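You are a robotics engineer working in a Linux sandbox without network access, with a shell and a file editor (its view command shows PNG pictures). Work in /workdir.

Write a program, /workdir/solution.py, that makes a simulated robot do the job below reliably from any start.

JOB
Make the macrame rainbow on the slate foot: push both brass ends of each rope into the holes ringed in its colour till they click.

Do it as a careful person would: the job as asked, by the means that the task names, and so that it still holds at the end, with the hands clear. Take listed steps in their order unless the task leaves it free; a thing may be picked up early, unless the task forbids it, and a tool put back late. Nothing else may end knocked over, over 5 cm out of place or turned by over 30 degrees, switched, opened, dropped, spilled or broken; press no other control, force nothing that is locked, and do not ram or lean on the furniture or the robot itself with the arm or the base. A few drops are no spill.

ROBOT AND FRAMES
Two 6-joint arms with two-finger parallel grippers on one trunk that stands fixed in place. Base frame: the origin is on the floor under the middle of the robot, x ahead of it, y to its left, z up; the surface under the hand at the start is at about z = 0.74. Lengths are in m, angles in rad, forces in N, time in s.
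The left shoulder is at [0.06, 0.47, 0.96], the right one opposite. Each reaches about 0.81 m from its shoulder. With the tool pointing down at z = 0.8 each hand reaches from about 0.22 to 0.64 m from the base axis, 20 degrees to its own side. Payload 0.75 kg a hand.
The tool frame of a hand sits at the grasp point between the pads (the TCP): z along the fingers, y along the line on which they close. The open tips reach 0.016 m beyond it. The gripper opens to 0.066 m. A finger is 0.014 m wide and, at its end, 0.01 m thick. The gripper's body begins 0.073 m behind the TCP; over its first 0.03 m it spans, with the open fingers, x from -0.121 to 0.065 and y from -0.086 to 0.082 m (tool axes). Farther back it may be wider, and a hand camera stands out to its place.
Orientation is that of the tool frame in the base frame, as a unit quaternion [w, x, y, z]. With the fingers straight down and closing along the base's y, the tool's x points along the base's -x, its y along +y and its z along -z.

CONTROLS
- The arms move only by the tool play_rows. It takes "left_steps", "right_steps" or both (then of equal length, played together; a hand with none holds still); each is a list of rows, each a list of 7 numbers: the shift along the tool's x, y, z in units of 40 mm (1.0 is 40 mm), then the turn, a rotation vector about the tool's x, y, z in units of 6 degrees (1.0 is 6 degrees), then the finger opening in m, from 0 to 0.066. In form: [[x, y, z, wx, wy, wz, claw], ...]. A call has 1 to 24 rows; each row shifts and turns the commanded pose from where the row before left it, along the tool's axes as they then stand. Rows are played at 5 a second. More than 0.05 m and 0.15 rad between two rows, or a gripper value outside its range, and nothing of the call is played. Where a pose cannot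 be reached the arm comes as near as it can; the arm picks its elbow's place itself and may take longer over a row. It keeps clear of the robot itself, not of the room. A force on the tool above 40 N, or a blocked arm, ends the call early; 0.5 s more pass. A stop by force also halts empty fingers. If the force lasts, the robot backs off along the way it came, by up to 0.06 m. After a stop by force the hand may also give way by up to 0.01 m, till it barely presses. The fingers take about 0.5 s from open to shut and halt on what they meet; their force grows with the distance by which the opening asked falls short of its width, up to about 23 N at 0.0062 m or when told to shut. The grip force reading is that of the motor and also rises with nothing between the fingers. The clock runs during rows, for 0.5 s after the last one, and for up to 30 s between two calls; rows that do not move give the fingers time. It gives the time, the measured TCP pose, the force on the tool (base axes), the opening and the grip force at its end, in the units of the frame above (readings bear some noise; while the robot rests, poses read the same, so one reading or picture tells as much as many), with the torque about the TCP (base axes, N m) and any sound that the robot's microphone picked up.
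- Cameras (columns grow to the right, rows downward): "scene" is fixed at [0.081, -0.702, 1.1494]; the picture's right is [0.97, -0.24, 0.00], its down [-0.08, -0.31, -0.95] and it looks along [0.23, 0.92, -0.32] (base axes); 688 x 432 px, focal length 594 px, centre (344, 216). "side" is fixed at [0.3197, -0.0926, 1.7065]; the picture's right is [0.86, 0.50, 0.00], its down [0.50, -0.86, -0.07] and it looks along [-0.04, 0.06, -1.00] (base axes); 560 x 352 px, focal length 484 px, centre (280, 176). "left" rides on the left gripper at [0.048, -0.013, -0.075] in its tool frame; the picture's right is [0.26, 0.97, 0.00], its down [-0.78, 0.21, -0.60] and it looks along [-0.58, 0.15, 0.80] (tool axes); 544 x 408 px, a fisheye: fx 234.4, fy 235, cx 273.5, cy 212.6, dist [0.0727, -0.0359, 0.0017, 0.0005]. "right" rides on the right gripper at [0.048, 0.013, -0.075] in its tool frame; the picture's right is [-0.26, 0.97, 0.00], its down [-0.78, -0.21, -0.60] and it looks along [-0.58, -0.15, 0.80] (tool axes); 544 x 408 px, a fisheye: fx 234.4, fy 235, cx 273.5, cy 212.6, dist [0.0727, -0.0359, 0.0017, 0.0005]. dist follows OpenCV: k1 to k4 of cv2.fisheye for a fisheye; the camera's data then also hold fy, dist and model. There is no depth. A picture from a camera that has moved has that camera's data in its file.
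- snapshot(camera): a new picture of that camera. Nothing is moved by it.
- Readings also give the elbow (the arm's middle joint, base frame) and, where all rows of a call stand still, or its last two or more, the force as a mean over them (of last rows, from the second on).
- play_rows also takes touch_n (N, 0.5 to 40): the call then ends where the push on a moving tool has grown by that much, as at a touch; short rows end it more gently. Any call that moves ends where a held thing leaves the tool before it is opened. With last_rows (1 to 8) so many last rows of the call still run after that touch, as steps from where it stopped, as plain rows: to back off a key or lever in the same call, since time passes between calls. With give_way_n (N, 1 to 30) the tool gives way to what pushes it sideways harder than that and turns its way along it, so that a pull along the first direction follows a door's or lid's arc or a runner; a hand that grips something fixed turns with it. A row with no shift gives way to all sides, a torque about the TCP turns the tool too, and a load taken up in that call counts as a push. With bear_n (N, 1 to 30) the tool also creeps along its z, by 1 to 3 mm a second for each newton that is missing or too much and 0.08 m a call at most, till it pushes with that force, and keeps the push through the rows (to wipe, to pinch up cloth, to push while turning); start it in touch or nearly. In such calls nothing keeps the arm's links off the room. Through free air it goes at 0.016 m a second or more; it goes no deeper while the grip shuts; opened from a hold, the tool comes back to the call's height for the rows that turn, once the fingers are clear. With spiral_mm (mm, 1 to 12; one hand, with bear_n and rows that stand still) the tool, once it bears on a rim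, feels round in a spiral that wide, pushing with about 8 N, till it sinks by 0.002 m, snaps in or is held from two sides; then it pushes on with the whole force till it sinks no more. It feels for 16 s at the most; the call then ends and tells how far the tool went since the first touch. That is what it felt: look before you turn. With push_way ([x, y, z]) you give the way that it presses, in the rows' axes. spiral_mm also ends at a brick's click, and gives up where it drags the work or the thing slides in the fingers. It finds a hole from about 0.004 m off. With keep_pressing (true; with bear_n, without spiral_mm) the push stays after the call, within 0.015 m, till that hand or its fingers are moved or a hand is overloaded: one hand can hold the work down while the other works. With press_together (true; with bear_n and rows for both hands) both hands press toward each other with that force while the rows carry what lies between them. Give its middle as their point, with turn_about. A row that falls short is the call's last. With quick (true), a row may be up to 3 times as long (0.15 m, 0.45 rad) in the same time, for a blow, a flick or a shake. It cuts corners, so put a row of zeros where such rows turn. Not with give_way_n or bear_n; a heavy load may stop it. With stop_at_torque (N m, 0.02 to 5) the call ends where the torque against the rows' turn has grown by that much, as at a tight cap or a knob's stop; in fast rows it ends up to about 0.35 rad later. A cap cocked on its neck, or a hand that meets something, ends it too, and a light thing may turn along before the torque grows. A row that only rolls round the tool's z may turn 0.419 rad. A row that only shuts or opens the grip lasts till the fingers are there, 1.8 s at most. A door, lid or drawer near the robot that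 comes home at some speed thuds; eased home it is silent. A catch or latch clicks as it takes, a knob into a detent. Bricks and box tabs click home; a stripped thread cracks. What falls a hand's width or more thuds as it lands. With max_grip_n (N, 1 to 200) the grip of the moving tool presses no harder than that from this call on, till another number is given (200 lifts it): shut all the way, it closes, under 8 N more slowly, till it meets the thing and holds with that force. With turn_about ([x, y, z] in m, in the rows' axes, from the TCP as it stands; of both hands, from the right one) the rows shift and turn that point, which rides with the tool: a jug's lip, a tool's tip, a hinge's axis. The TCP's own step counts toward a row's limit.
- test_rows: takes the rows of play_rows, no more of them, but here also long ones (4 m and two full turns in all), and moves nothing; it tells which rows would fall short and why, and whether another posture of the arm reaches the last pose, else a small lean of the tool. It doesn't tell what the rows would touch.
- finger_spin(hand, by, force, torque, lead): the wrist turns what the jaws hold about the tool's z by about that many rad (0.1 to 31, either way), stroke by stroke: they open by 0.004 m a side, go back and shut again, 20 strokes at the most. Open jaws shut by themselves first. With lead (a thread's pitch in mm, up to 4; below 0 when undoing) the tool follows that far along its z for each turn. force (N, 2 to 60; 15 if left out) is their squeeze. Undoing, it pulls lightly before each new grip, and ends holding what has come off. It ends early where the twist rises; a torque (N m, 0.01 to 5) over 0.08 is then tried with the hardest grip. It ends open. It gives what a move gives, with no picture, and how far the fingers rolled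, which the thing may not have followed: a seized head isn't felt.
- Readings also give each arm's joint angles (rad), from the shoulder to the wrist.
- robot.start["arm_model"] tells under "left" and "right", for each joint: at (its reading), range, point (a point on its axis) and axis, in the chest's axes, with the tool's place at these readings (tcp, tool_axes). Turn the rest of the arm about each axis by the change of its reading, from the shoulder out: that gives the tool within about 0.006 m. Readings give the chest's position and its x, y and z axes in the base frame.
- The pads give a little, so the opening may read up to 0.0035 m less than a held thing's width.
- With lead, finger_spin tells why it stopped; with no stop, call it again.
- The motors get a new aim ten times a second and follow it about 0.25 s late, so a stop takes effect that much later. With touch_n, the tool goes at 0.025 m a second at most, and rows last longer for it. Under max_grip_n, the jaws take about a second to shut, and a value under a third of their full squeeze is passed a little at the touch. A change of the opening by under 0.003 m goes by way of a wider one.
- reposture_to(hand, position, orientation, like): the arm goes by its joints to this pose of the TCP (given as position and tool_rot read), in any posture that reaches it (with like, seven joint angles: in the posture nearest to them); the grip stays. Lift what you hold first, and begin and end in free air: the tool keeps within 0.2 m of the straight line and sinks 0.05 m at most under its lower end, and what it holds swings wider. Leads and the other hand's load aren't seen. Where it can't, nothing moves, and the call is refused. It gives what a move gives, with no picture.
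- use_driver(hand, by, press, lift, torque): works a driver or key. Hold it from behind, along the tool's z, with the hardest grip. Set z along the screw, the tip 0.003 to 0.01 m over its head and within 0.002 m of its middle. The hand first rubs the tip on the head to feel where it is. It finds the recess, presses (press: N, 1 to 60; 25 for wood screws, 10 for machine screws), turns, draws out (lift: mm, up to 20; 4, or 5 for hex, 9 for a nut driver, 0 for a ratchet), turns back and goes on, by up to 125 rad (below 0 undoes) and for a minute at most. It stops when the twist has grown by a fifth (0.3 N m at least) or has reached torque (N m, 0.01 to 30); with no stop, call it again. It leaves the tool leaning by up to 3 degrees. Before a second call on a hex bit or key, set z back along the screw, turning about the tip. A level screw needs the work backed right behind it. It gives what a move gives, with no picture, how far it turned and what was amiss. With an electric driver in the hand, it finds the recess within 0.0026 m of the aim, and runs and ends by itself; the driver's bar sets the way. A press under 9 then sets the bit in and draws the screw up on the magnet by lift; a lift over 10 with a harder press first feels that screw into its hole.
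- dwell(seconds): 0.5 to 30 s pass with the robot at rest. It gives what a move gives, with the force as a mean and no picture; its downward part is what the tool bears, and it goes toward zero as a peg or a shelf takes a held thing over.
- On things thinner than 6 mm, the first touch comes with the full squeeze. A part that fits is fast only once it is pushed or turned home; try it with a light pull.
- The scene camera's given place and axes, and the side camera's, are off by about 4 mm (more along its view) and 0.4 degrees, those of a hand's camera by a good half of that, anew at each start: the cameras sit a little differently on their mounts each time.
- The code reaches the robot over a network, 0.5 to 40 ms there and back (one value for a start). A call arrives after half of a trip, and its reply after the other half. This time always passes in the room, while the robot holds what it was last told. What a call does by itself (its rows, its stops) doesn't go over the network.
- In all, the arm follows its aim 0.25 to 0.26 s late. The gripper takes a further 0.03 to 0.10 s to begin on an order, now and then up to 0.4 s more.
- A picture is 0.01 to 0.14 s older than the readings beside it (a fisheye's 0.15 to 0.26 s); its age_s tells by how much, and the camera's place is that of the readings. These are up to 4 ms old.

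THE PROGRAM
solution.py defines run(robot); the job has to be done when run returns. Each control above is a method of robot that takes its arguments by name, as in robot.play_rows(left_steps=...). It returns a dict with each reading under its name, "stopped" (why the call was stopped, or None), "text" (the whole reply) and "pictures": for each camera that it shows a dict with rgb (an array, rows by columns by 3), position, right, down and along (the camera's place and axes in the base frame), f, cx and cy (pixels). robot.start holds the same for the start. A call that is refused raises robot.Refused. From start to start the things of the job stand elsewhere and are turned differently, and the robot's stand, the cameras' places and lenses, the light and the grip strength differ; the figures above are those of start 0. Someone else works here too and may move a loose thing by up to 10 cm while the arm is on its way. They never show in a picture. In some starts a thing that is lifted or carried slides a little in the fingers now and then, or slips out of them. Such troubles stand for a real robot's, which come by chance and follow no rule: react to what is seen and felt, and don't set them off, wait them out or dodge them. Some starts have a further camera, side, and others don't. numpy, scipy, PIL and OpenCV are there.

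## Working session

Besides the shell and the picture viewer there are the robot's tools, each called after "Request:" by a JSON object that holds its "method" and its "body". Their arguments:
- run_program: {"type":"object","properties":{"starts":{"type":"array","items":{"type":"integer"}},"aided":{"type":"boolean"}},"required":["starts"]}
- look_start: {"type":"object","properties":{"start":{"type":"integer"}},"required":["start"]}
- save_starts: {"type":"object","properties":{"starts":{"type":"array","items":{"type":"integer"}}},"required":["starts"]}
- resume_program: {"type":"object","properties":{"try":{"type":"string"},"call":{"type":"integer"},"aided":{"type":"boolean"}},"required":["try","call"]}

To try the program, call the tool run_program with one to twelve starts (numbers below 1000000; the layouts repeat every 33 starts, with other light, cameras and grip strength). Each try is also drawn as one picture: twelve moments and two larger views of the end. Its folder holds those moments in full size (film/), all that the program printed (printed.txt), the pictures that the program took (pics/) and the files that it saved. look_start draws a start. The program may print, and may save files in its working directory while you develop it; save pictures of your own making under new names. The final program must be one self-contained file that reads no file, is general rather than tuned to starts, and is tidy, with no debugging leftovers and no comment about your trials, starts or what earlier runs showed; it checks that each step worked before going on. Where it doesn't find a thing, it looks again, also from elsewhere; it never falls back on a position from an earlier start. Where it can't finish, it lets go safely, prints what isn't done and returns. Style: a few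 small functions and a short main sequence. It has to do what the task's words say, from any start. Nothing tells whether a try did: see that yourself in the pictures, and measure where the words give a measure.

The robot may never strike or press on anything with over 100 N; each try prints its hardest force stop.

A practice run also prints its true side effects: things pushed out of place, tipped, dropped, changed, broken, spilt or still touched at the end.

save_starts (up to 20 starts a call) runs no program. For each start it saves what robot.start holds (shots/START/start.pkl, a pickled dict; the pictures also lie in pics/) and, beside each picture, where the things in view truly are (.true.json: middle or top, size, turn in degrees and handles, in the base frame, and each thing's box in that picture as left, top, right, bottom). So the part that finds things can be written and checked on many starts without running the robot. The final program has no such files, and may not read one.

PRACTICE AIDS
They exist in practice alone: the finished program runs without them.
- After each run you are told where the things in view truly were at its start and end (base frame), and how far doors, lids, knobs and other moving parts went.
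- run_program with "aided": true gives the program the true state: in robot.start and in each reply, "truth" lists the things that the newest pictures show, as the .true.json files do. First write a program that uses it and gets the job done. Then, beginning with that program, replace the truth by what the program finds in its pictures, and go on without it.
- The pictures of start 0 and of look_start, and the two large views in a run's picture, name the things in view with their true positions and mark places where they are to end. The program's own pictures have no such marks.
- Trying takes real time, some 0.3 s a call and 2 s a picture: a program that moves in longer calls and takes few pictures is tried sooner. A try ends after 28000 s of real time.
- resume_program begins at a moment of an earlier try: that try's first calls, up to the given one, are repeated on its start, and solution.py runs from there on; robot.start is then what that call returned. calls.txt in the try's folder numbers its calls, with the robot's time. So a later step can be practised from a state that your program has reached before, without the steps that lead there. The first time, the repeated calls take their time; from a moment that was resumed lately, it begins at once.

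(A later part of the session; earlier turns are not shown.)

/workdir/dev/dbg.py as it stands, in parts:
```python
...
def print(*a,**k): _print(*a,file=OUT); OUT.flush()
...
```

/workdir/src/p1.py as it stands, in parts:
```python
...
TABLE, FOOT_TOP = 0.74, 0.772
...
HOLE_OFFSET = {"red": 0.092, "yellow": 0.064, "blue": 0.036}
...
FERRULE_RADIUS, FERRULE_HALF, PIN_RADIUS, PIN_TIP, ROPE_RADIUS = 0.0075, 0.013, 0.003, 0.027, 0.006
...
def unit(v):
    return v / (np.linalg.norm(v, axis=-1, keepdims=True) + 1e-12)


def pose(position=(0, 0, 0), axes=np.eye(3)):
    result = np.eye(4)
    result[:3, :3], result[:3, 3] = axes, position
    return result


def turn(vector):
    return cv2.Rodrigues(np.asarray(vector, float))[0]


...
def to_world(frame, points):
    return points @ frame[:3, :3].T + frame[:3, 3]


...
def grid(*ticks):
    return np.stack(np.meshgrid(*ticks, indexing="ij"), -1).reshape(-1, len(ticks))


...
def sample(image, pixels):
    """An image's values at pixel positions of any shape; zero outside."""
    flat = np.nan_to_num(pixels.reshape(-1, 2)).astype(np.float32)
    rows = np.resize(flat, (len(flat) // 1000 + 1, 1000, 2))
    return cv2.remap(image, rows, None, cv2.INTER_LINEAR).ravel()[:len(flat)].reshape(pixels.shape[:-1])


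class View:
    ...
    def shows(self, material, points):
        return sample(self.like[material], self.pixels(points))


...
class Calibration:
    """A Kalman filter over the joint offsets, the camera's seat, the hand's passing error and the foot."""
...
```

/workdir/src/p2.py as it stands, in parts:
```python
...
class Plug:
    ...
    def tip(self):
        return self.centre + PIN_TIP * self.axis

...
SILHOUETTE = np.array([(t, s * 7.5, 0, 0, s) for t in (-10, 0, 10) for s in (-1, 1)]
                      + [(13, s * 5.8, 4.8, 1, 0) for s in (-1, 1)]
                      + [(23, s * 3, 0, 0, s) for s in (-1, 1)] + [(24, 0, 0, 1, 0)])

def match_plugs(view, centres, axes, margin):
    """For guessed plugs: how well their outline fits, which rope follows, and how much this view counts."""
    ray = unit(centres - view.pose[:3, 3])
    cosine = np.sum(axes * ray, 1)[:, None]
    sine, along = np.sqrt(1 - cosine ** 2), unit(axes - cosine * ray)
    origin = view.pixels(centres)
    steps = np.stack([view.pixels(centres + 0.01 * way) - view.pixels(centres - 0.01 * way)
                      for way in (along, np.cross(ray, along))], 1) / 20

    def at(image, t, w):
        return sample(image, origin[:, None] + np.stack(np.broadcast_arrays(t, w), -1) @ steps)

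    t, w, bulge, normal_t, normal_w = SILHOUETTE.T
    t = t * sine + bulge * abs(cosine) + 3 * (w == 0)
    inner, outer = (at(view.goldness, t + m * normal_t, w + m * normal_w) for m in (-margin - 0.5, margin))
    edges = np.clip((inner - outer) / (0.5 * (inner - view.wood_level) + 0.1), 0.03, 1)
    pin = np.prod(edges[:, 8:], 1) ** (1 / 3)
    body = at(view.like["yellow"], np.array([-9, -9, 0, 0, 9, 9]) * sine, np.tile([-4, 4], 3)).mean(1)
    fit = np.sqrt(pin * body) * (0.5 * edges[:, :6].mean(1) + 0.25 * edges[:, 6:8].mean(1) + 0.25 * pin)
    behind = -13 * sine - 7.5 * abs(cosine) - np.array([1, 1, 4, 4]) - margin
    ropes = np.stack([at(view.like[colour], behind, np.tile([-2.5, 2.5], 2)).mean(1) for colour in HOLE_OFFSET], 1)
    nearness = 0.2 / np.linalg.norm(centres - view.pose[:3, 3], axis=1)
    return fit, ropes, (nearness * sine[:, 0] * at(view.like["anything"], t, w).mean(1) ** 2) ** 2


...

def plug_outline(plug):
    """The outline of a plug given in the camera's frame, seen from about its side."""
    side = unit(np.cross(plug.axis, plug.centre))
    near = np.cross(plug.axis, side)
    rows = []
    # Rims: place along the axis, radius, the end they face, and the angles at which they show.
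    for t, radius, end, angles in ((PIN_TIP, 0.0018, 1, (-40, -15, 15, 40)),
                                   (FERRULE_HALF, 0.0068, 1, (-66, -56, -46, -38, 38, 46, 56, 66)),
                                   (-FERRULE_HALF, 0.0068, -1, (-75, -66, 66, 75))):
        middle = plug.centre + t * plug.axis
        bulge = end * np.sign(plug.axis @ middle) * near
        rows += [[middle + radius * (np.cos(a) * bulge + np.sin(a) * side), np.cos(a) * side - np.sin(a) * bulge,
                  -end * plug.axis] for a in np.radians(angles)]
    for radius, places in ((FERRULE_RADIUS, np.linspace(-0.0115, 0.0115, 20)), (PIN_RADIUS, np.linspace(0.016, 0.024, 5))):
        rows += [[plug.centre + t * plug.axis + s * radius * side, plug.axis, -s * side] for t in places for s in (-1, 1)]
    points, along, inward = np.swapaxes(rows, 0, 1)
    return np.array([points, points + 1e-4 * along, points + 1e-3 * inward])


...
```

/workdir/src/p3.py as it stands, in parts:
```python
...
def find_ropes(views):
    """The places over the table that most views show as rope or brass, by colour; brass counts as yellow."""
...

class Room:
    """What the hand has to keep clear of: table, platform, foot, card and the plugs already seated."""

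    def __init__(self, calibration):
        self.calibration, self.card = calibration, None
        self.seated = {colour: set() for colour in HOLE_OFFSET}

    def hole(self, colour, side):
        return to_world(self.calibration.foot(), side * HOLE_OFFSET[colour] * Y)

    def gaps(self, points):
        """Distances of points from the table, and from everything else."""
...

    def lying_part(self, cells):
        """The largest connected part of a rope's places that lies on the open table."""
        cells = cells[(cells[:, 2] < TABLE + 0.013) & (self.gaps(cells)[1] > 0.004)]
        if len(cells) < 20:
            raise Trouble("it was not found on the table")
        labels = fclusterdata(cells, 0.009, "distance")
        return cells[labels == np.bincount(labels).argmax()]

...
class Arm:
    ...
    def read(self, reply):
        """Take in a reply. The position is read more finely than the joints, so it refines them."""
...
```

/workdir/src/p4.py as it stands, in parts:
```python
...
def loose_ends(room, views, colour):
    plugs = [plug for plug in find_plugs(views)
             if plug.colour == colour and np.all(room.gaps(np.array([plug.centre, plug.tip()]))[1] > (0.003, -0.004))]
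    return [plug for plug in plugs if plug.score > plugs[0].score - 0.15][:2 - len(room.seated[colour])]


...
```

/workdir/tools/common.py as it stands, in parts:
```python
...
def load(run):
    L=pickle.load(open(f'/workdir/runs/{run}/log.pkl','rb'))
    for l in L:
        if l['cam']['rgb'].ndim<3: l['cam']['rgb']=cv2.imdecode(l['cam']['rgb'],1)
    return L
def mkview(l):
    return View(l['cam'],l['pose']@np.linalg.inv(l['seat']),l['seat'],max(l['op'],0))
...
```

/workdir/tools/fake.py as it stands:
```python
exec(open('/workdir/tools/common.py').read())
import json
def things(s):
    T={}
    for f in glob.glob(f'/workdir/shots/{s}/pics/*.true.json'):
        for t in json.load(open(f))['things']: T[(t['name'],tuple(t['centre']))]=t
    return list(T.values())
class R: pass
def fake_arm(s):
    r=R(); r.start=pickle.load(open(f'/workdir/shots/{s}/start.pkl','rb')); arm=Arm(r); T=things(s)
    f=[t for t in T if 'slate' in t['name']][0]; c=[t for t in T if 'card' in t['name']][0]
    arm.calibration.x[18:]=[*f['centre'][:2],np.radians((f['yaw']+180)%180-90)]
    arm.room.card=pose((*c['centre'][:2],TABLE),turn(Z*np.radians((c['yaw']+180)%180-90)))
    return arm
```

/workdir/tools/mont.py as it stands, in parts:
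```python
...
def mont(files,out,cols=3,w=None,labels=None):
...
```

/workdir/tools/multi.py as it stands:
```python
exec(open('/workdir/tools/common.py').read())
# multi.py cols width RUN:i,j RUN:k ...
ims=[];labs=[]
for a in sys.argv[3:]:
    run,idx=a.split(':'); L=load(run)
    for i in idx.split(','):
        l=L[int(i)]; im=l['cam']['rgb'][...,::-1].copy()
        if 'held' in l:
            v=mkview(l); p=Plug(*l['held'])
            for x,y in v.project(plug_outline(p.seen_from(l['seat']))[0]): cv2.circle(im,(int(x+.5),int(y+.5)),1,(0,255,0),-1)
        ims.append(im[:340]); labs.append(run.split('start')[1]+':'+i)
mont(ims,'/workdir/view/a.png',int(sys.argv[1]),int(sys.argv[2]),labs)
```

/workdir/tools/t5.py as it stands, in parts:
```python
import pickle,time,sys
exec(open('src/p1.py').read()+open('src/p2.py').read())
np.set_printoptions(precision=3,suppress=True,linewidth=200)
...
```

View /workdir/view/a.png

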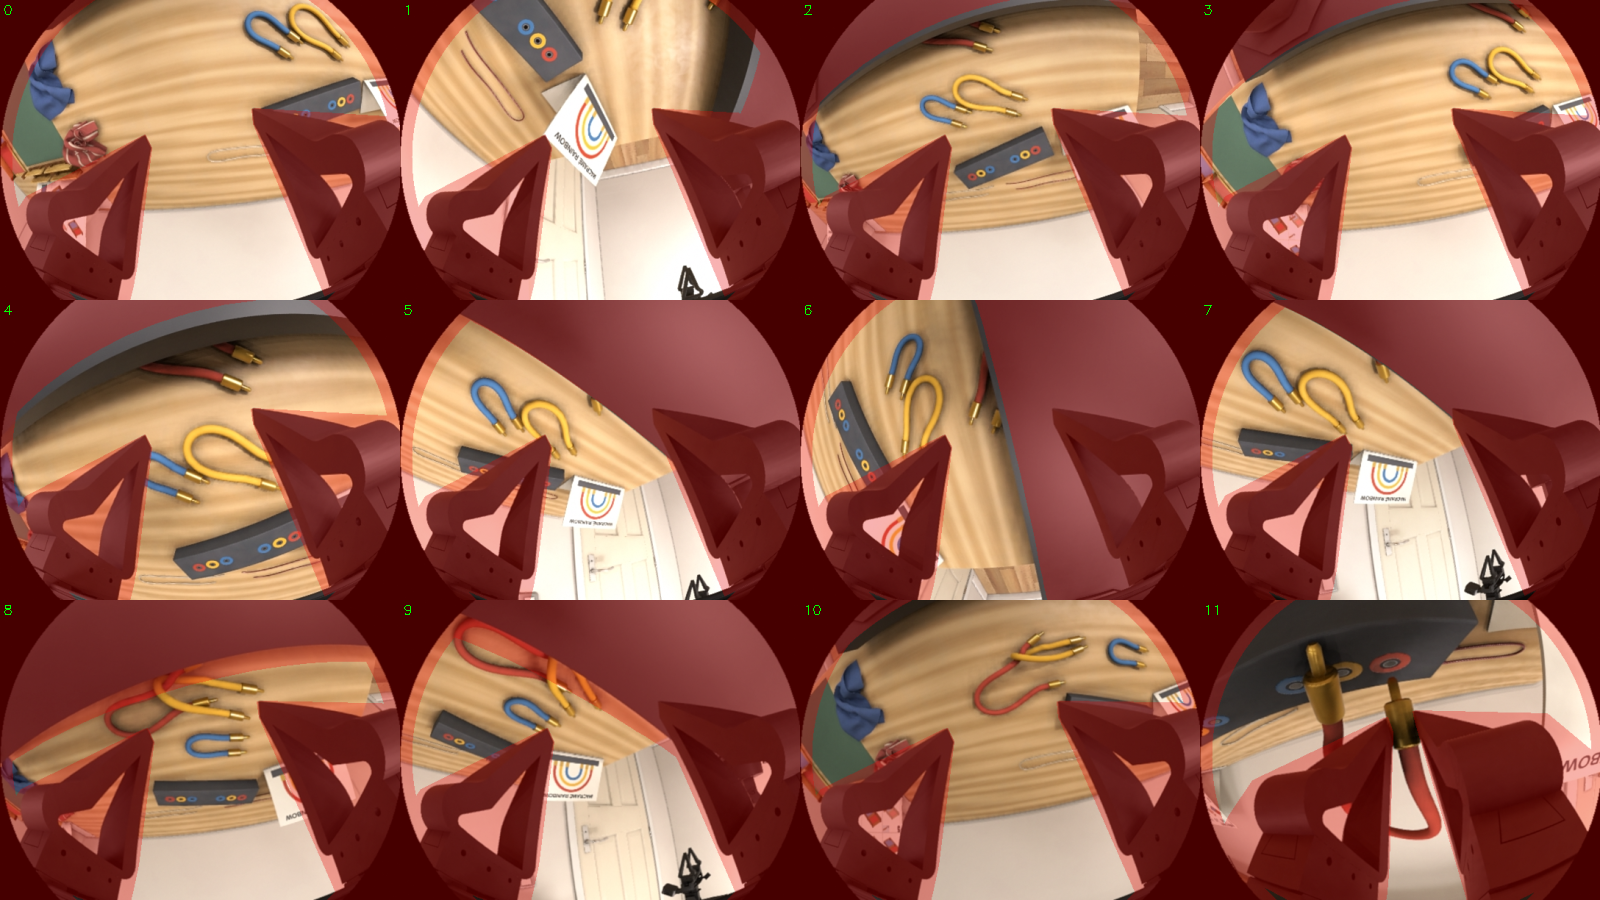

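```bash
cd /workdir && python - <<'E'
s=open('src/p2.py').read()
old=s[s.index("def match_plugs("):s.index("def plug_outline(")]
new='''def match_plugs(view, colour, centres, axes, margin):
    """For guessed plugs: how well they fit, with a rope of this colour behind, and how much this view counts."""
    ray = unit(centres - view.pose[:3, 3])
    cosine = np.sum(axes * ray, 1)[:, None]
    sine, along = np.sqrt(1 - cosine ** 2), unit(axes - cosine * ray)
    origin = view.pixels(centres)
    steps = np.stack([view.pixels(centres + 0.01 * way) - view.pixels(centres - 0.01 * way)
                      for way in (along, np.cross(ray, along))], 1) / 20

    def at(image, t, w):
        return sample(image, origin[:, None] + np.stack(np.broadcast_arrays(t, w), -1) @ steps)

    t, w, bulge, normal_t, normal_w = SILHOUETTE.T
    t = t * sine + bulge * abs(cosine) + 3 * (w == 0)
    inner, outer = (at(view.goldness, t + m * normal_t, w + m * normal_w) for m in (-margin - 0.5, margin))
    edges = np.clip((inner - outer) / (0.5 * (inner - view.wood_level) + 0.1), 0.03, 1)
    pin = np.prod(edges[:, 8:], 1) ** (1 / 3)
    body = at(view.like["yellow"], np.array([-9, -9, 0, 0, 9, 9]) * sine, np.tile([-4, 4], 3)).mean(1)
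    fit = np.sqrt(pin * body) * (0.5 * edges[:, :6].mean(1) + 0.25 * edges[:, 6:8].mean(1) + 0.25 * pin)
    behind = -13 * sine - 7.5 * abs(cosine) - np.array([1, 1, 4, 4]) - margin
    rope = at(view.like[colour], behind, np.tile([-2.5, 2.5], 2)).mean(1)
    nearness = 0.2 / np.linalg.norm(centres - view.pose[:3, 3], axis=1)
    return fit, rope, (nearness * sine[:, 0] * at(view.like["anything"], t, w).mean(1) ** 2) ** 2


def score_plugs(views, colour, centres, axes, margin):
    """The views' joint vote on guessed plugs, with a slight preference for those that lie on the table."""
    fits, ropes, counts = np.swapaxes([match_plugs(view, colour, centres, axes, margin) for view in views], 0, 1)
    fit, rope = (np.sum(values * counts, 0) / (counts.sum(0) + 0.1) for values in (fits, ropes))
    lowest = centres[:, 2] - np.maximum(FERRULE_RADIUS * np.hypot(*axes.T[:2]) + FERRULE_HALF * abs(axes[:, 2]),
                                        -PIN_TIP * axes[:, 2])
    lying = np.exp(-((lowest - TABLE) / 0.003) ** 2 - (axes[:, 2] / 0.1) ** 2)
    return (fit * np.minimum(0.5 + 0.5 * rope, 2 * rope) * (1 + 0.06 * lying)
            - 30 * np.maximum(TABLE - 0.001 - lowest, 0))


def score_plug(views, plug):
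    return score_plugs(views, plug.colour, plug.centre[None], plug.axis[None], 1.5)[0]


def refine_plug(views, plug, spread=0.003):
    """Improve a guess by drawing ever tighter clouds of guesses round the best ones."""
    random = np.random.default_rng(0)
    cloud = np.r_[plug.centre, plug.axis] + random.normal(size=(400, 6)) * np.repeat([spread, 0.15], 3)
    for margin in (2.5, 2.5, 2, 2, 1.5, 1.5, 1.5, 1.5):
        cloud[:, 3:] = unit(cloud[:, 3:])
        best = cloud[np.argsort(-score_plugs(views, plug.colour, cloud[:, :3], cloud[:, 3:], margin))[:40]]
        cloud = random.multivariate_normal(best.mean(0), 1.5 * np.cov(best.T), 400)
    plug = Plug(best[:, :3].mean(0), best[:, 3:].mean(0), plug.colour)
    plug.score = score_plug(views, plug)
    return plug


def guess_plugs(views, colour):
    """Many rough guesses: golden places with a short golden stub on one side and the rope on the other."""
    cells = grid(np.arange(0.12, 0.68, 0.004), np.arange(-0.55, 0.25, 0.004), TABLE + np.arange(0.0075, 0.13, 0.006))
    golden = seen = 0
    for view in views:
        pixels = view.pixels(cells)
        golden = golden + sample(cv2.blur(view.like["yellow"], (5, 5)), pixels)
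        seen = seen + sample(view.like["anything"], pixels)
    cells = cells[(golden > 1.2) & (golden > 0.55 * seen)]
    number = np.arange(200)
    rise, angle = (number + 0.5) / 140 - 1, number * np.pi * (3 - np.sqrt(5))
    ways = np.c_[np.sqrt(1 - rise ** 2) * np.cos(angle), np.sqrt(1 - rise ** 2) * np.sin(angle), rise]
    hint = np.zeros((len(cells), len(ways)))
    for view in views:
        body, pin, beyond = (view.shows("yellow", cells[:, None] + t * ways) for t in (-0.006, 0.019, 0.034))
        hint += body * pin * (1 - beyond) * view.shows(colour, cells[:, None] - 0.022 * ways)
    cell, way = np.unravel_index(np.argsort(-hint, axis=None)[:30000], hint.shape)
    return cells[cell], ways[way]


def find_plugs(views, colour, least=0.5):
    """The plugs of one rope whose bare pins these views show, the surest first."""
    centres, axes = guess_plugs(views, colour)
    scores = score_plugs(views, colour, centres, axes, 3)
    plugs = []
    while len(scores) and scores.max() > 0.6 * least and len(plugs) < 12:
        best = scores.argmax()
        plugs.append(refine_plug(views, Plug(centres[best], axes[best], colour)))
        scores[(np.linalg.norm(centres - centres[best], axis=1) < 0.014) & (axes @ axes[best] > 0.5)] = 0
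    found = []
    for plug in sorted(plugs, key=lambda p: -p.score):
        if plug.score > least and all(np.linalg.norm(plug.centre - p.centre) > 0.014 for p in found):
            found.append(plug)
    return found


'''
s=s.replace(old,new)
open('src/p2.py','w').write(s)

s=open('src/p3.py').read()
s=s.replace('''class Room:
''','''def curl(plug, cells):
    """Follow a lying rope from one of its plugs. Returns how far it turns on its way, leftward positive."""
    tree, turns = cKDTree(np.vstack([cells[:, :2], np.zeros(2)])), np.linspace(-0.8, 0.8, 17)
    point, start = (plug.centre - 0.01 * plug.axis)[:2], np.arctan2(-plug.axis[1], -plug.axis[0])
    headings = [start]
    for _ in range(24):
        ways = np.c_[np.cos(headings[-1] + turns), np.sin(headings[-1] + turns)]
        off_rope = sum(np.minimum(tree.query(point + ahead * ways, 5)[0].mean(1), 0.01) for ahead in (0.01, 0.02))
        best = np.argmin(off_rope + 0.004 * abs(turns))
        point = point + 0.01 * ways[best]
        headings.append(headings[-1] + turns[best])
        if abs(headings[-1] - np.mean(headings[:5])) > 2.5:
            break
    return headings[-1] - np.mean(headings[:5])


class Room:
''')
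open('src/p3.py','w').write(s)
s=open('src/p4.py').read()
s=s.replace('''    plugs = [plug for plug in find_plugs(views)
             if plug.colour == colour and np.all(room.gaps(np.array([plug.centre, plug.tip()]))[1] > (0.003, -0.004))]
''','''    plugs = [plug for plug in find_plugs(views, colour)
             if np.all(room.gaps(np.array([plug.centre, plug.tip()]))[1] > (0.003, -0.004))]
''')
open('src/p4.py','w').write(s)
E
cat > tools/t19.py <<'E'
exec(open('/workdir/tools/fake.py').read())
# finder + curl on logged surveys vs truth: t19.py RUN...
for run in sys.argv[1:]:
    L=load(run); prev=None
    for k,l in enumerate(L):
        if 'survey' not in l: continue
        colour=[c for c in HOLE_OFFSET if len(l['seated'][c])<2][0]; n=len(l['seated'][colour])
        ft=[t for x in L[:k+1] for t in x['truth'] or [] if 'slate' in t['name']][-1]
        M=l['foot']@np.linalg.inv(pose(np.array(ft['centre'])+[0,0,0.016],turn(Z*np.radians((ft['yaw']+180)%180-90))))
        T={};mid=None
        for i in l['survey']:
            for t in L[i]['truth'] or []:
                if t['name'].startswith(colour):
                    c=to_world(M,np.array(t['centre']))
                    if 'brass' not in t['name']: mid=c
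                    elif all(np.linalg.norm(c-o)>0.008 for o in T.values()): T[len(T)]=c
        T=[c for c in T.values() if all(np.linalg.norm(c-to_world(l['foot'],s*HOLE_OFFSET[colour]*Y+0.006*Z))>0.007 for s in l['seated'][colour])]
        key=(colour,n,len(l['survey']),tuple(np.round(np.sum(T,0),2)) if T else 0)
        if key==prev: continue
        prev=key
        arm=fake_arm(int(run.split('start')[1])%33); arm.calibration.x=l['x']; arm.room.card=l['card']; arm.room.seated=l['seated']
        views=[mkview(L[i]) for i in l['survey']]; t0=time.time(); P=loose_ends(arm.room,views,colour); dt=time.time()-t0; out=[]
        cells=find_ropes(views)[colour] if n==0 else None
        for p in P:
            d=[np.linalg.norm(p.centre+0.007*p.axis-t) for t in T] or [1]; j=int(np.argmin(d))
            o='%.2f(%.0f)'%(p.score,d[j]*1000) if d[j]<0.011 else 'GHOST%.2f(%.0f)'%(p.score,d[j]*1000)
            if n==0 and len(T)==2 and d[j]<0.011 and mid is not None:
                tr=np.cross(mid-T[j],T[1-j]-T[j])[2]; c=curl(p,cells); o+=' curl%.1f%s'%(c,'' if c*tr>0 else ' WRONG')
            out.append(o)
        print(run[1:],k,colour[0]+str(n),len(views),'%.0fs'%dt,' | '.join(out) or 'NONE',flush=True)
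E
R=($(cd runs; ls -d 027* 028*)); (python tools/t19.py ${R[@]:0:8} > /tmp/a.txt 2>&1 & python tools/t19.py ${R[@]:8} > /tmp/b.txt 2>&1; wait); cat /tmp/a.txt /tmp/b.txt | wc -l; cat /tmp/a.txt /tmp/b.txt | grep "GHOST\|WRONG\|NONE\|Error\|curl-\?[01]\."; cat /tmp/a.txt /tmp/b.txt | grep -o "curl" | wc -l
```

```text
159
27_start0 13 r0 5 5s 0.78(1) curl-2.6 | 0.64(2) curl1.8
27_start0 26 r1 4 2s GHOST0.66(46)
27_start0 48 y0 5 4s 0.61(3) curl0.2 WRONG | GHOST0.60(25)
27_start2 34 y0 5 5s 0.88(1) curl0.5 WRONG
27_start5 12 r0 5 5s 0.85(4) curl-2.6 | GHOST0.71(35)
28_start0 9 r0 6 6s GHOST0.65(58) | 0.60(3) curl2.3
28_start0 11 r0 8 7s GHOST0.65(49) | 0.60(3) curl2.6
28_start0 53 y0 6 6s 0.70(1) curl0.5 | 0.67(2) curl-0.4
28_start0 55 y0 8 8s 0.82(1) curl0.6 | 0.78(2) curl-0.6
28_start1 9 r0 6 5s 0.70(3) curl-0.4
28_start1 11 r0 8 7s 0.79(6) curl-0.7 | 0.67(9) curl0.1
28_start1 23 r0 6 5s 0.85(1) curl1.8 | 0.79(1) curl-2.1
28_start1 82 b1 3 3s NONE
28_start1 89 b1 4 4s NONE
28_start1 92 b1 3 3s NONE
28_start1 99 b1 4 4s NONE
28_start1 102 b1 3 3s NONE
28_start13 9 r0 6 5s 0.71(1) curl-1.0 | 0.64(2) curl-0.2 WRONG
28_start13 11 r0 8 6s 0.81(0) curl-1.0
28_start13 43 y0 6 7s GHOST0.60(49) | GHOST0.53(121)
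28_start13 45 y0 8 7s GHOST0.54(49)
28_start13 51 y0 6 6s 0.69(2) curl2.5 | GHOST0.58(12)
28_start15 9 r0 6 8s 0.82(3) curl-0.9
28_start15 17 r0 6 6s 0.86(1) curl0.4 WRONG
28_start16 9 r0 6 6s 0.68(2) curl0.4 WRONG
28_start16 11 r0 8 5s 0.76(2) curl0.3 WRONG
28_start16 17 r0 6 4s 0.83(3) curl0.1 WRONG
28_start16 25 r0 8 6s 0.82(3) curl0.5 WRONG
28_start16 31 r0 6 5s 0.69(2) curl0.4 WRONG
28_start16 33 r0 8 4s 0.77(2) curl0.1 WRONG
28_start16 39 r0 6 4s 0.78(3) curl0.1 WRONG
28_start16 47 r0 8 6s 0.79(3) curl0.5 WRONG
28_start16 53 r0 6 5s 0.70(3) curl0.3 WRONG
28_start16 55 r0 8 6s 0.78(3) curl0.1 WRONG
28_start16 61 r0 6 4s 0.79(3) curl0.1 WRONG
28_start21 19 r1 3 2s NONE
28_start21 26 r1 3 2s NONE
28_start21 36 r1 3 2s NONE
28_start3 9 r0 6 5s 0.82(2) curl-2.6 WRONG | 0.81(2) curl-2.6
28_start4 41 r1 6 2s NONE
28_start4 54 y0 6 4s 0.69(2) curl-2.7 | GHOST0.61(115)
28_start4 63 y0 6 6s 0.63(2) curl2.5 | GHOST0.55(110)
28_start5 36 r1 4 2s NONE
28_start5 39 r1 3 2s NONE
28_start5 46 r1 4 2s NONE
28_start5 49 r1 3 2s NONE
28_start5 56 r1 4 3s NONE
133
```

```bash
cd /workdir && cat > tools/cache_first.py <<'E'
exec(open('/workdir/tools/fake.py').read())
# cache first-end surveys (plugs, rope cells, truth) for tuning the curl
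D=[]
for run in sys.argv[2:]:
    L=load(run); prev=None
    for k,l in enumerate(L):
        if 'survey' not in l: continue
        colour=[c for c in HOLE_OFFSET if len(l['seated'][c])<2][0]
        if l['seated'][colour]: continue
        ft=[t for x in L[:k+1] for t in x['truth'] or [] if 'slate' in t['name']][-1]
        M=l['foot']@np.linalg.inv(pose(np.array(ft['centre'])+[0,0,0.016],turn(Z*np.radians((ft['yaw']+180)%180-90))))
        T=[];mid=None
        for i in l['survey']:
            for t in L[i]['truth'] or []:
                if t['name'].startswith(colour):
                    c=to_world(M,np.array(t['centre']))
                    if 'brass' not in t['name']: mid=c
                    elif all(np.linalg.norm(c-o)>0.008 for o in T): T.append(c)
        if len(T)!=2 or mid is None: continue
        key=(colour,tuple(np.round(np.sum(T,0),2)))
        if key==prev: continue
        prev=key
        arm=fake_arm(int(run.split('start')[1])%33); arm.calibration.x=l['x']; arm.room.card=l['card']; arm.room.seated=l['seated']
        views=[mkview(L[i]) for i in l['survey']]; P=find_plugs(views,colour); R=find_ropes(views)
        D.append(dict(name='%s:%d'%(run[1:].replace('_start','-'),k),colour=colour,P=[(p.centre,p.axis,p.score) for p in P],R=R,T=T,mid=mid,x=l['x'],card=l['card']))
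pickle.dump(D,open(sys.argv[1],'wb'))
E
R=($(cd runs; ls -d 025* 027* 028*)); (python tools/cache_first.py /tmp/c1.pkl ${R[@]:0:9} & python tools/cache_first.py /tmp/c2.pkl ${R[@]:9}; wait)
cat > tools/t20.py <<'E'
exec(open('/workdir/tools/common.py').read())
D=pickle.load(open('/tmp/c1.pkl','rb'))+pickle.load(open('/tmp/c2.pkl','rb')); ims=[];labs=[];n=0;vals=[]
for d in D:
    cal=Calibration(np.eye(4)); cal.x=d['x']; room=Room(cal); room.card=d['card']; T=d['T']
    for c,a,s in d['P']:
        p=Plug(c,a,d['colour'],s); e=[np.linalg.norm(c+0.007*a-t) for t in T]; j=int(np.argmin(e))
        if e[j]>0.011: continue
        tr=np.sign(np.cross(d['mid']-T[j],T[1-j]-T[j])[2]); v=curl(p,d['R'][d['colour']]); n+=1; vals.append(v*tr)
        if v*tr<float(sys.argv[1]):
            im=np.full((260,260,3),60,np.uint8); px=lambda q:(int((d['mid'][1]-q[1])*800+130),int((d['mid'][0]-q[0])*800+130))
            for col,rgb in zip(HOLE_OFFSET,((0,0,255),(0,200,255),(255,150,0))):
                for q in d['R'][col]: cv2.circle(im,px(q),1,tuple(x*(1 if col==d['colour'] else 0.45) for x in rgb),-1)
            cv2.line(im,px(p.centre),px(p.tip()),(0,255,0),2); cv2.circle(im,px(T[1-j]),4,(255,255,255),1)
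            ims.append(im); labs.append('%s %.1f'%(d['name'],v*tr))
print(n,np.sort(vals)[:20].round(1))
if ims: mont(ims[:18],'/workdir/view/a.png',6,260,labs[:18])
E
python tools/t20.py 1.2
```

```text
Traceback (most recent call last):
  File "/workdir/tools/cache_first.py", line 23, in <module>
    arm=fake_arm(int(run.split('start')[1])%33); arm.calibration.x=l['x']; arm.room.card=l['card']; arm.room.seated=l['seated']
  File "<string>", line 10, in fake_arm
TypeError: 'dict' object is not callable
Traceback (most recent call last):
  File "/workdir/tools/cache_first.py", line 23, in <module>
    arm=fake_arm(int(run.split('start')[1])%33); arm.calibration.x=l['x']; arm.room.card=l['card']; arm.room.seated=l['seated']
  File "<string>", line 10, in fake_arm
TypeError: 'dict' object is not callable
Traceback (most recent call last):
  File "/workdir/tools/t20.py", line 2, in <module>
    D=pickle.load(open('/tmp/c1.pkl','rb'))+pickle.load(open('/tmp/c2.pkl','rb')); ims=[];labs=[];n=0;vals=[]
                  ~~~~^^^^^^^^^^^^^^^^^^^^
FileNotFoundError: [Errno 2] No such file or directory: '/tmp/c1.pkl'
```

View /workdir/view/a.png

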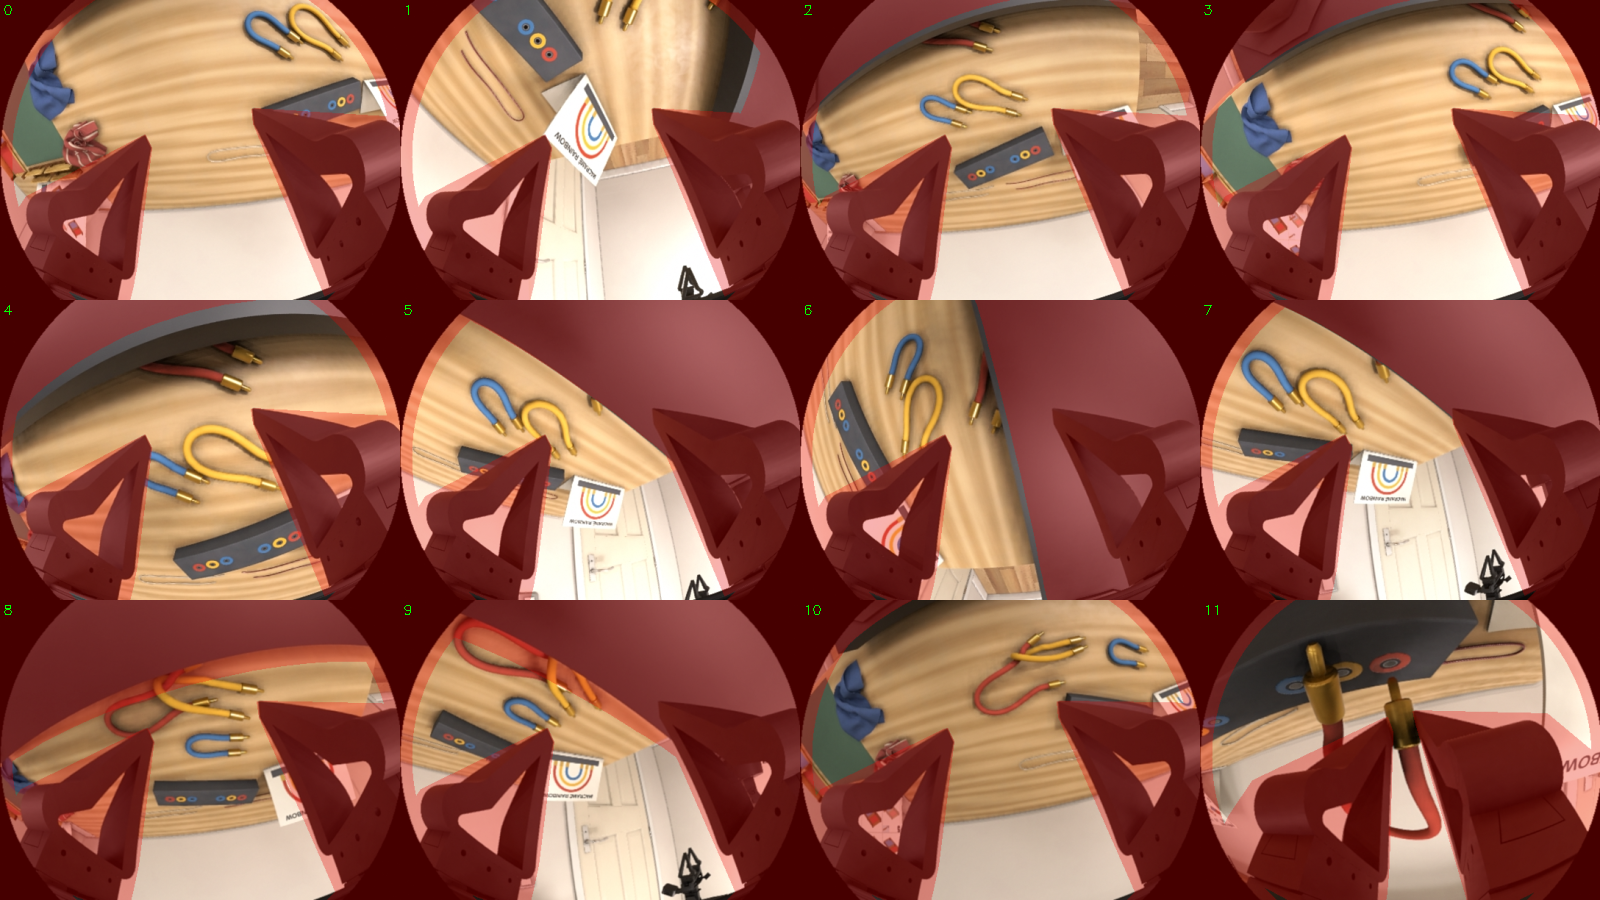

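```bash
cd /workdir && sed -i 's/; R=find_ropes(views)/; RR=find_ropes(views)/; s/R=R,T=T/R=RR,T=T/' tools/cache_first.py; R=($(cd runs; ls -d 025* 027* 028*)); (python tools/cache_first.py /tmp/c1.pkl ${R[@]:0:9} & python tools/cache_first.py /tmp/c2.pkl ${R[@]:9}; wait); python tools/t20.py 1.2
```

```text
134 [-2.9 -2.8 -2.8 -2.7 -2.7 -2.6 -2.6 -2.5 -0.5 -0.4 -0.2 -0.2 -0.1 -0.   0.2  0.4  0.4  0.5  0.9  1. ]
```

View /workdir/view/a.png

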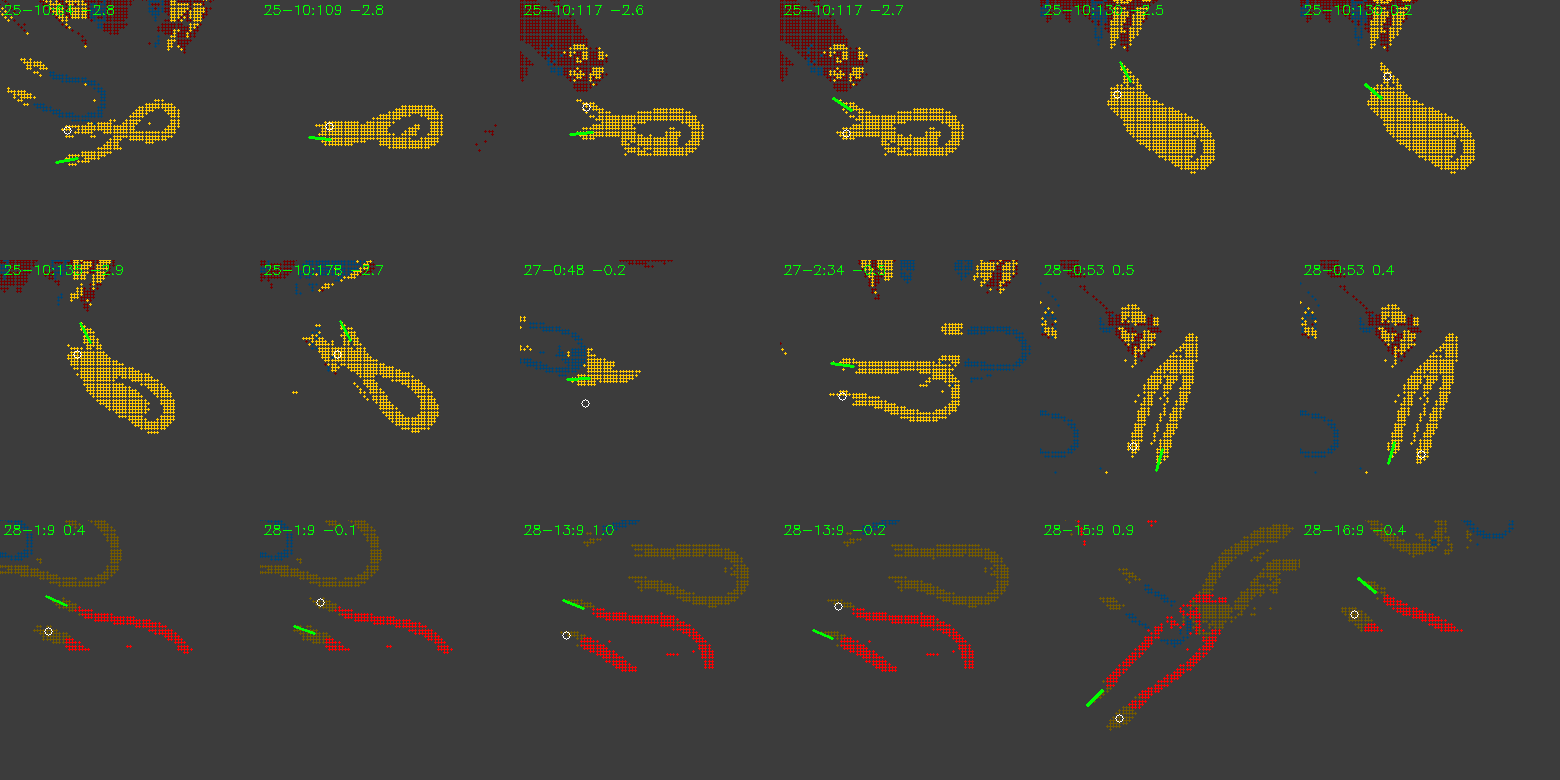

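```bash
cd /workdir && python - <<'E'
s=open('src/p3.py').read()
old=s[s.index("def curl("):s.index("class Room:")]
new='''def curl(plug, cells):
    """Follow a lying rope from a plug. Positive if it turns left, or if the rest of it lies to the left."""
    cells = np.vstack([cells[np.linalg.norm(cells - plug.centre, axis=1) < 0.25], [plug.centre] * 5]) @ (1, 1j, 0)
    path, ways = [plug.centre @ (1, 1j, 0)], [-unit(plug.axis * (1, 1, 0)) @ (1, 1j, 0)]
    turns, turned = np.linspace(-0.8, 0.8, 17), 0
    while len(path) < 25 and abs(turned) < 2.8:
        ahead = path[-1] + ways[-1] * np.exp(1j * turns) * np.array([[0.01], [0.02]])
        off_rope = np.minimum(np.sort(abs(ahead[..., None] - cells))[..., :5].mean(-1), 0.01).sum(0)
        best = np.argmin(off_rope + 0.004 * abs(turns))
        path, ways, turned = path + [ahead[0, best]], ways + [ways[-1] * np.exp(1j * turns[best])], turned + turns[best]
    offsets = (cells[:, None] - path[:12]) / ways[:12]
    leftward = offsets[np.arange(len(cells)), abs(offsets).argmin(1)].imag
    return turned / 2.8 * (abs(turned) > 2) + np.sign(leftward[abs(leftward) > 0.015]).sum() / (np.sum(abs(leftward) > 0.015) + 20)


'''
s=s.replace(old,new)
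open('src/p3.py','w').write(s)
E
sed -i "s/^for d in D:/for d in [d for d in D if d['colour'] in sys.argv[2:]]:/" tools/t20.py; python tools/t20.py 1.2 red
```

```text
69 [-1.5 -0.2  0.1  0.2  0.6  0.7  0.9  0.9  0.9  1.   1.   1.   1.   1.   1.   1.   1.1  1.1  1.2  1.2]
```

View /workdir/view/a.png

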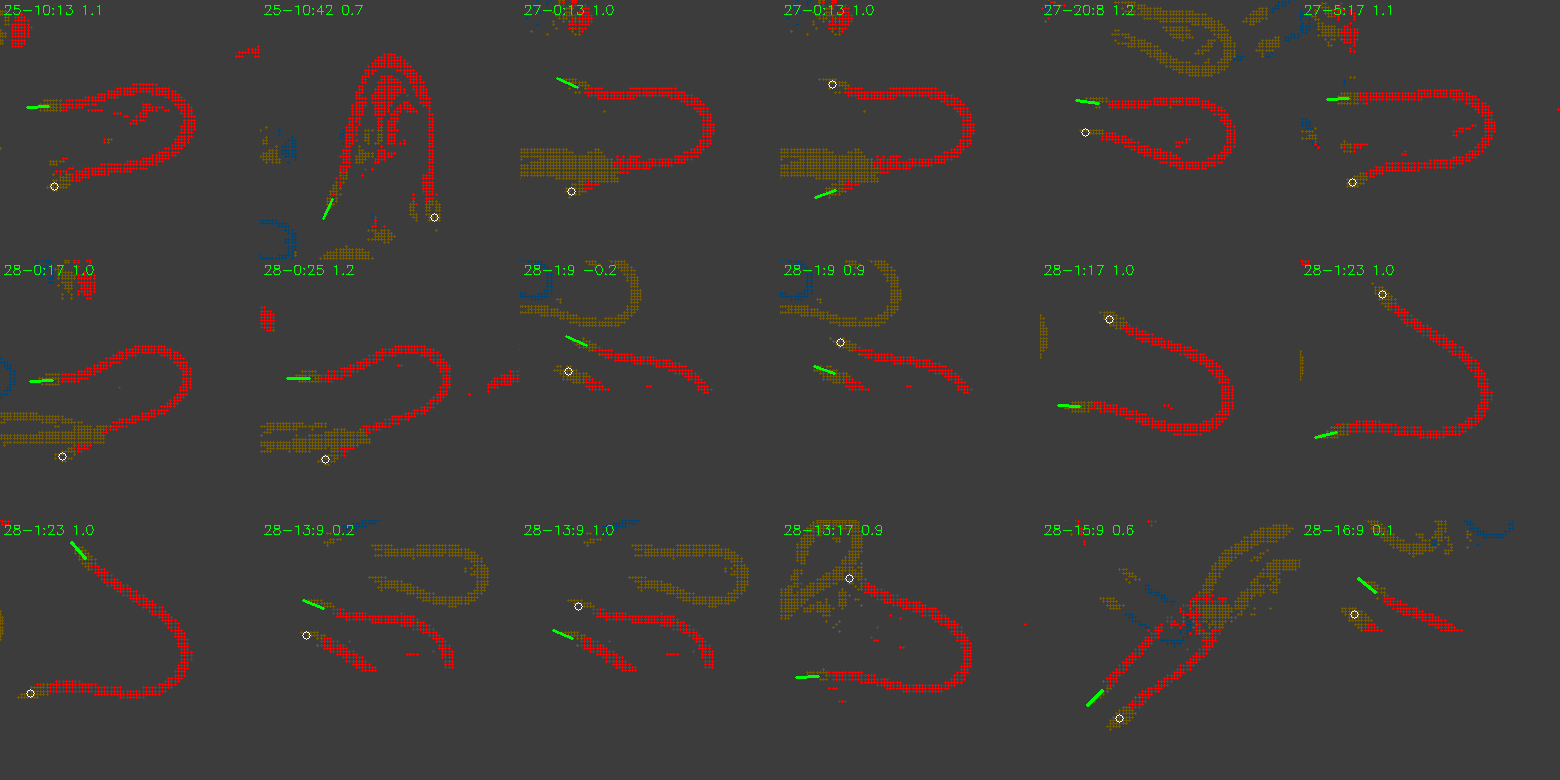

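```bash
cd /workdir && python - <<'E'
s=open('src/p3.py').read()
s=s.replace('''    def lying_part(self, cells):
        """The largest connected part of a rope's places that lies on the open table."""
        cells = cells[(cells[:, 2] < TABLE + 0.013) & (self.gaps(cells)[1] > 0.004)]
''','''    def on_open_table(self, cells, height):
        return cells[(cells[:, 2] < TABLE + height) & (self.gaps(cells)[1] > 0.005)]

    def lying_part(self, cells):
        """The largest connected part of a rope's places that lies on the open table."""
        cells = self.on_open_table(cells, 0.013)
''')
s=s.replace('''np.vstack([cells[np.linalg.norm(cells - plug.centre, axis=1) < 0.25], [plug.centre] * 5])''','''np.vstack([cells, [plug.centre] * 5])''')
open('src/p3.py','w').write(s)
E
sed -i "s/v=curl(p,d\['R'\]\[d\['colour'\]\])/v=curl(p,room.on_open_table(d['R'][d['colour']],0.03))/" tools/t20.py; python tools/t20.py 0.9 red; cp view/a.png view/b.png;  python tools/multi.py 3 500 028_start3:7,9,10; python -c "
import cv2,numpy as np
a=cv2.imread('/workdir/view/a.png');b=cv2.imread('/workdir/view/b.png');w=max(a.shape[1],b.shape[1])
cv2.imwrite('/workdir/view/a.png',np.vstack([np.pad(x,((0,0),(0,w-x.shape[1]),(0,0))) for x in (b,a)]))"
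```

```text
69 [-1.8  0.4  0.5  0.8  0.9  0.9  0.9  0.9  0.9  0.9  0.9  0.9  0.9  0.9  1.7  1.7  1.7  1.7  1.7  1.7]
```

View /workdir/view/a.png

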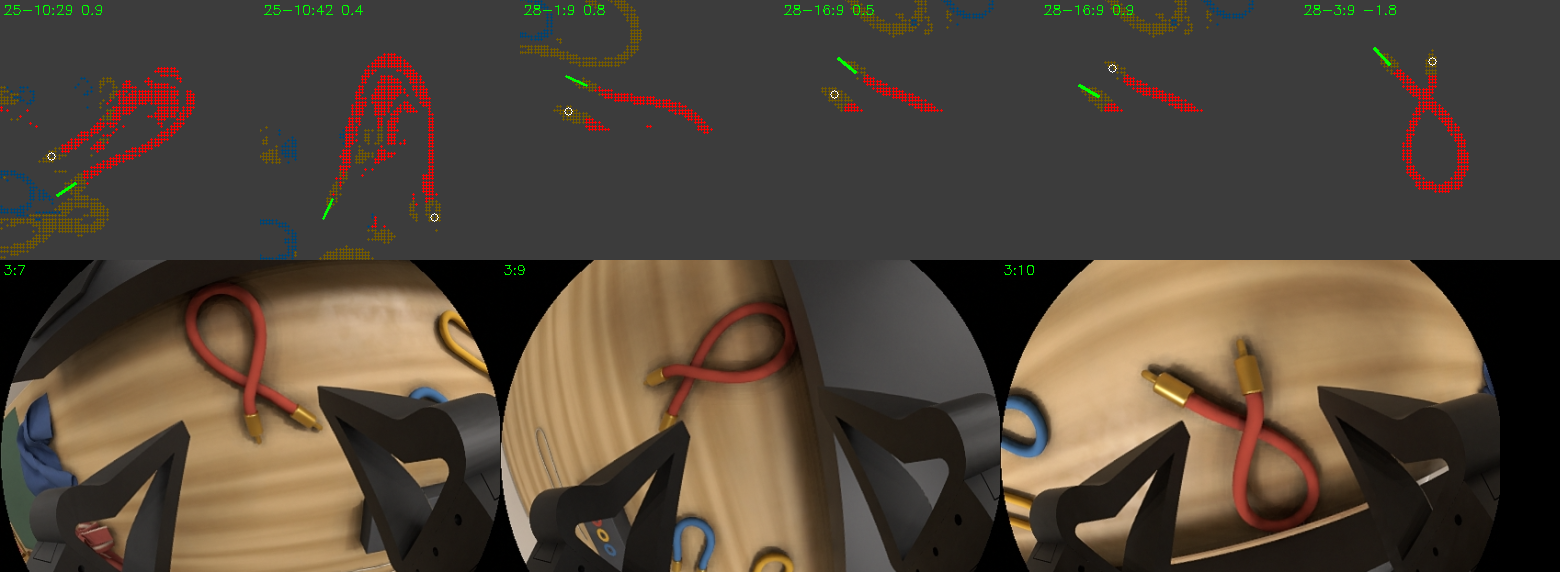

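```bash
cd /workdir && sed -i "s/n+=1; vals/tr*=-1 if d['name']=='28-3:9' else 1; n+=1; vals/" tools/t20.py && for la in "[[0.01], [0.02]]" "[[0.01], [0.02], [0.03]]" "[[0.012], [0.025]]"; do for pen in 0.004 0.008; do cp src/p3.py /tmp/p3.py; python - "$la" $pen <<'E'
import sys
s=open('/workdir/src/p3.py').read().replace("[[0.01], [0.02]]",sys.argv[1]).replace("0.004 * abs(turns)",sys.argv[2]+" * abs(turns)"); open('/workdir/src/p3.py','w').write(s)
E
echo $la $pen $(python tools/t20.py -9 red); cp /tmp/p3.py src/p3.py; done; done; python - <<'E'
exec(open('/workdir/tools/common.py').read())
D=pickle.load(open('/tmp/c2.pkl','rb')); d=[d for d in D if d['name']=='28-3:9'][0]
src=open('/workdir/src/p3.py').read(); src=src[src.index('def curl'):src.index('class Room')].replace("    offsets =","    print(np.round(np.array(path)*1000)[:16]);offsets ="); exec(src)
c=d['R']['red']; c=c[(c[:,2]<0.77)&(c[:,0]<0.4)]
for p in d['P']: print(p,curl(Plug(*p[:2]),c))
for x in np.arange(0.32,0.23,-0.004): print('%.3f'%x,''.join(str(min(9,np.sum((abs(c[:,0]-x)<.002)&(abs(c[:,1]-y)<.002)))).replace('0','.') for y in np.arange(-0.272,-0.37,-0.004)))
E
```

```text
[[0.01], [0.02]] 0.004 69 [-1.9 0.4 0.5 0.8 0.9 0.9 0.9 0.9 0.9 0.9 0.9 0.9 0.9 0.9 1.7 1.7 1.7 1.7 1.7 1.7]
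[[0.01], [0.02]] 0.008 69 [-1.9 0.4 0.5 0.8 0.9 0.9 0.9 0.9 0.9 0.9 0.9 0.9 0.9 0.9 0.9 0.9 1.7 1.7 1.7 1.7]
[[0.01], [0.02], [0.03]] 0.004 69 [0.5 0.8 0.9 0.9 0.9 0.9 0.9 0.9 0.9 0.9 1.6 1.7 1.7 1.7 1.7 1.7 1.7 1.8 1.8 1.8]
[[0.01], [0.02], [0.03]] 0.008 69 [0.5 0.8 0.9 0.9 0.9 0.9 0.9 0.9 0.9 0.9 0.9 0.9 0.9 1.6 1.7 1.7 1.7 1.7 1.7 1.8]
[[0.012], [0.025]] 0.004 69 [-2. 0.5 0.7 0.8 0.9 0.9 0.9 0.9 0.9 1.7 1.8 1.8 1.8 1.8 1.9 1.9 1.9 1.9 1.9 1.9]
[[0.012], [0.025]] 0.008 69 [-2. 0.4 0.5 0.7 0.8 0.9 0.9 0.9 0.9 0.9 0.9 0.9 1.7 1.8 1.8 1.8 1.9 1.9 1.9 1.9]
[332.-274.j 324.-281.j 317.-288.j 310.-295.j 303.-302.j 296.-309.j 289.-317.j 282.-324.j 275.-331.j 268.-338.j 261.-345.j 254.-352.j 247.-359.j 238.-363.j 228.-366.j 218.-367.j]
(array([ 0.332, -0.274,  0.748]), array([ 0.703,  0.711, -0.024]), np.float64(0.8221870983156928)) -1.8484069886947585
[328.-326.j 318.-326.j 308.-325.j 298.-325.j 288.-324.j 278.-327.j 270.-333.j 263.-340.j 255.-346.j 248.-353.j 241.-360.j 232.-364.j 222.-368.j 212.-368.j 202.-368.j 193.-365.j]
(array([ 0.328, -0.326,  0.753]), array([ 0.924, -0.045, -0.38 ]), np.float64(0.8084957167866221)) -1.8936143361938416
0.320 ..2222...................
0.316 ...2222......222.........
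0.312 ....2222.....212.........
0.308 .....2222....212.........
0.304 .....12222...111.........
0.300 ......122221112..........
0.296 .......12222222..........
0.292 ........122222...........
0.288 ..........22221..........
0.284 ..........222221.........
0.280 ..........1222221........
0.276 .........112122221.......
0.272 .........122..22221......
0.268 ........112....22221.....
0.264 ........112.....22221....
0.260 .......112.......2222....
0.256 .......112........2221...
0.252 .......12..........2221..
0.248 ......112..........1222..
0.244 ......112...........2221.
0.240 ......11.............222.
0.236 ......12.............2221
0.232 .....112..............222
```

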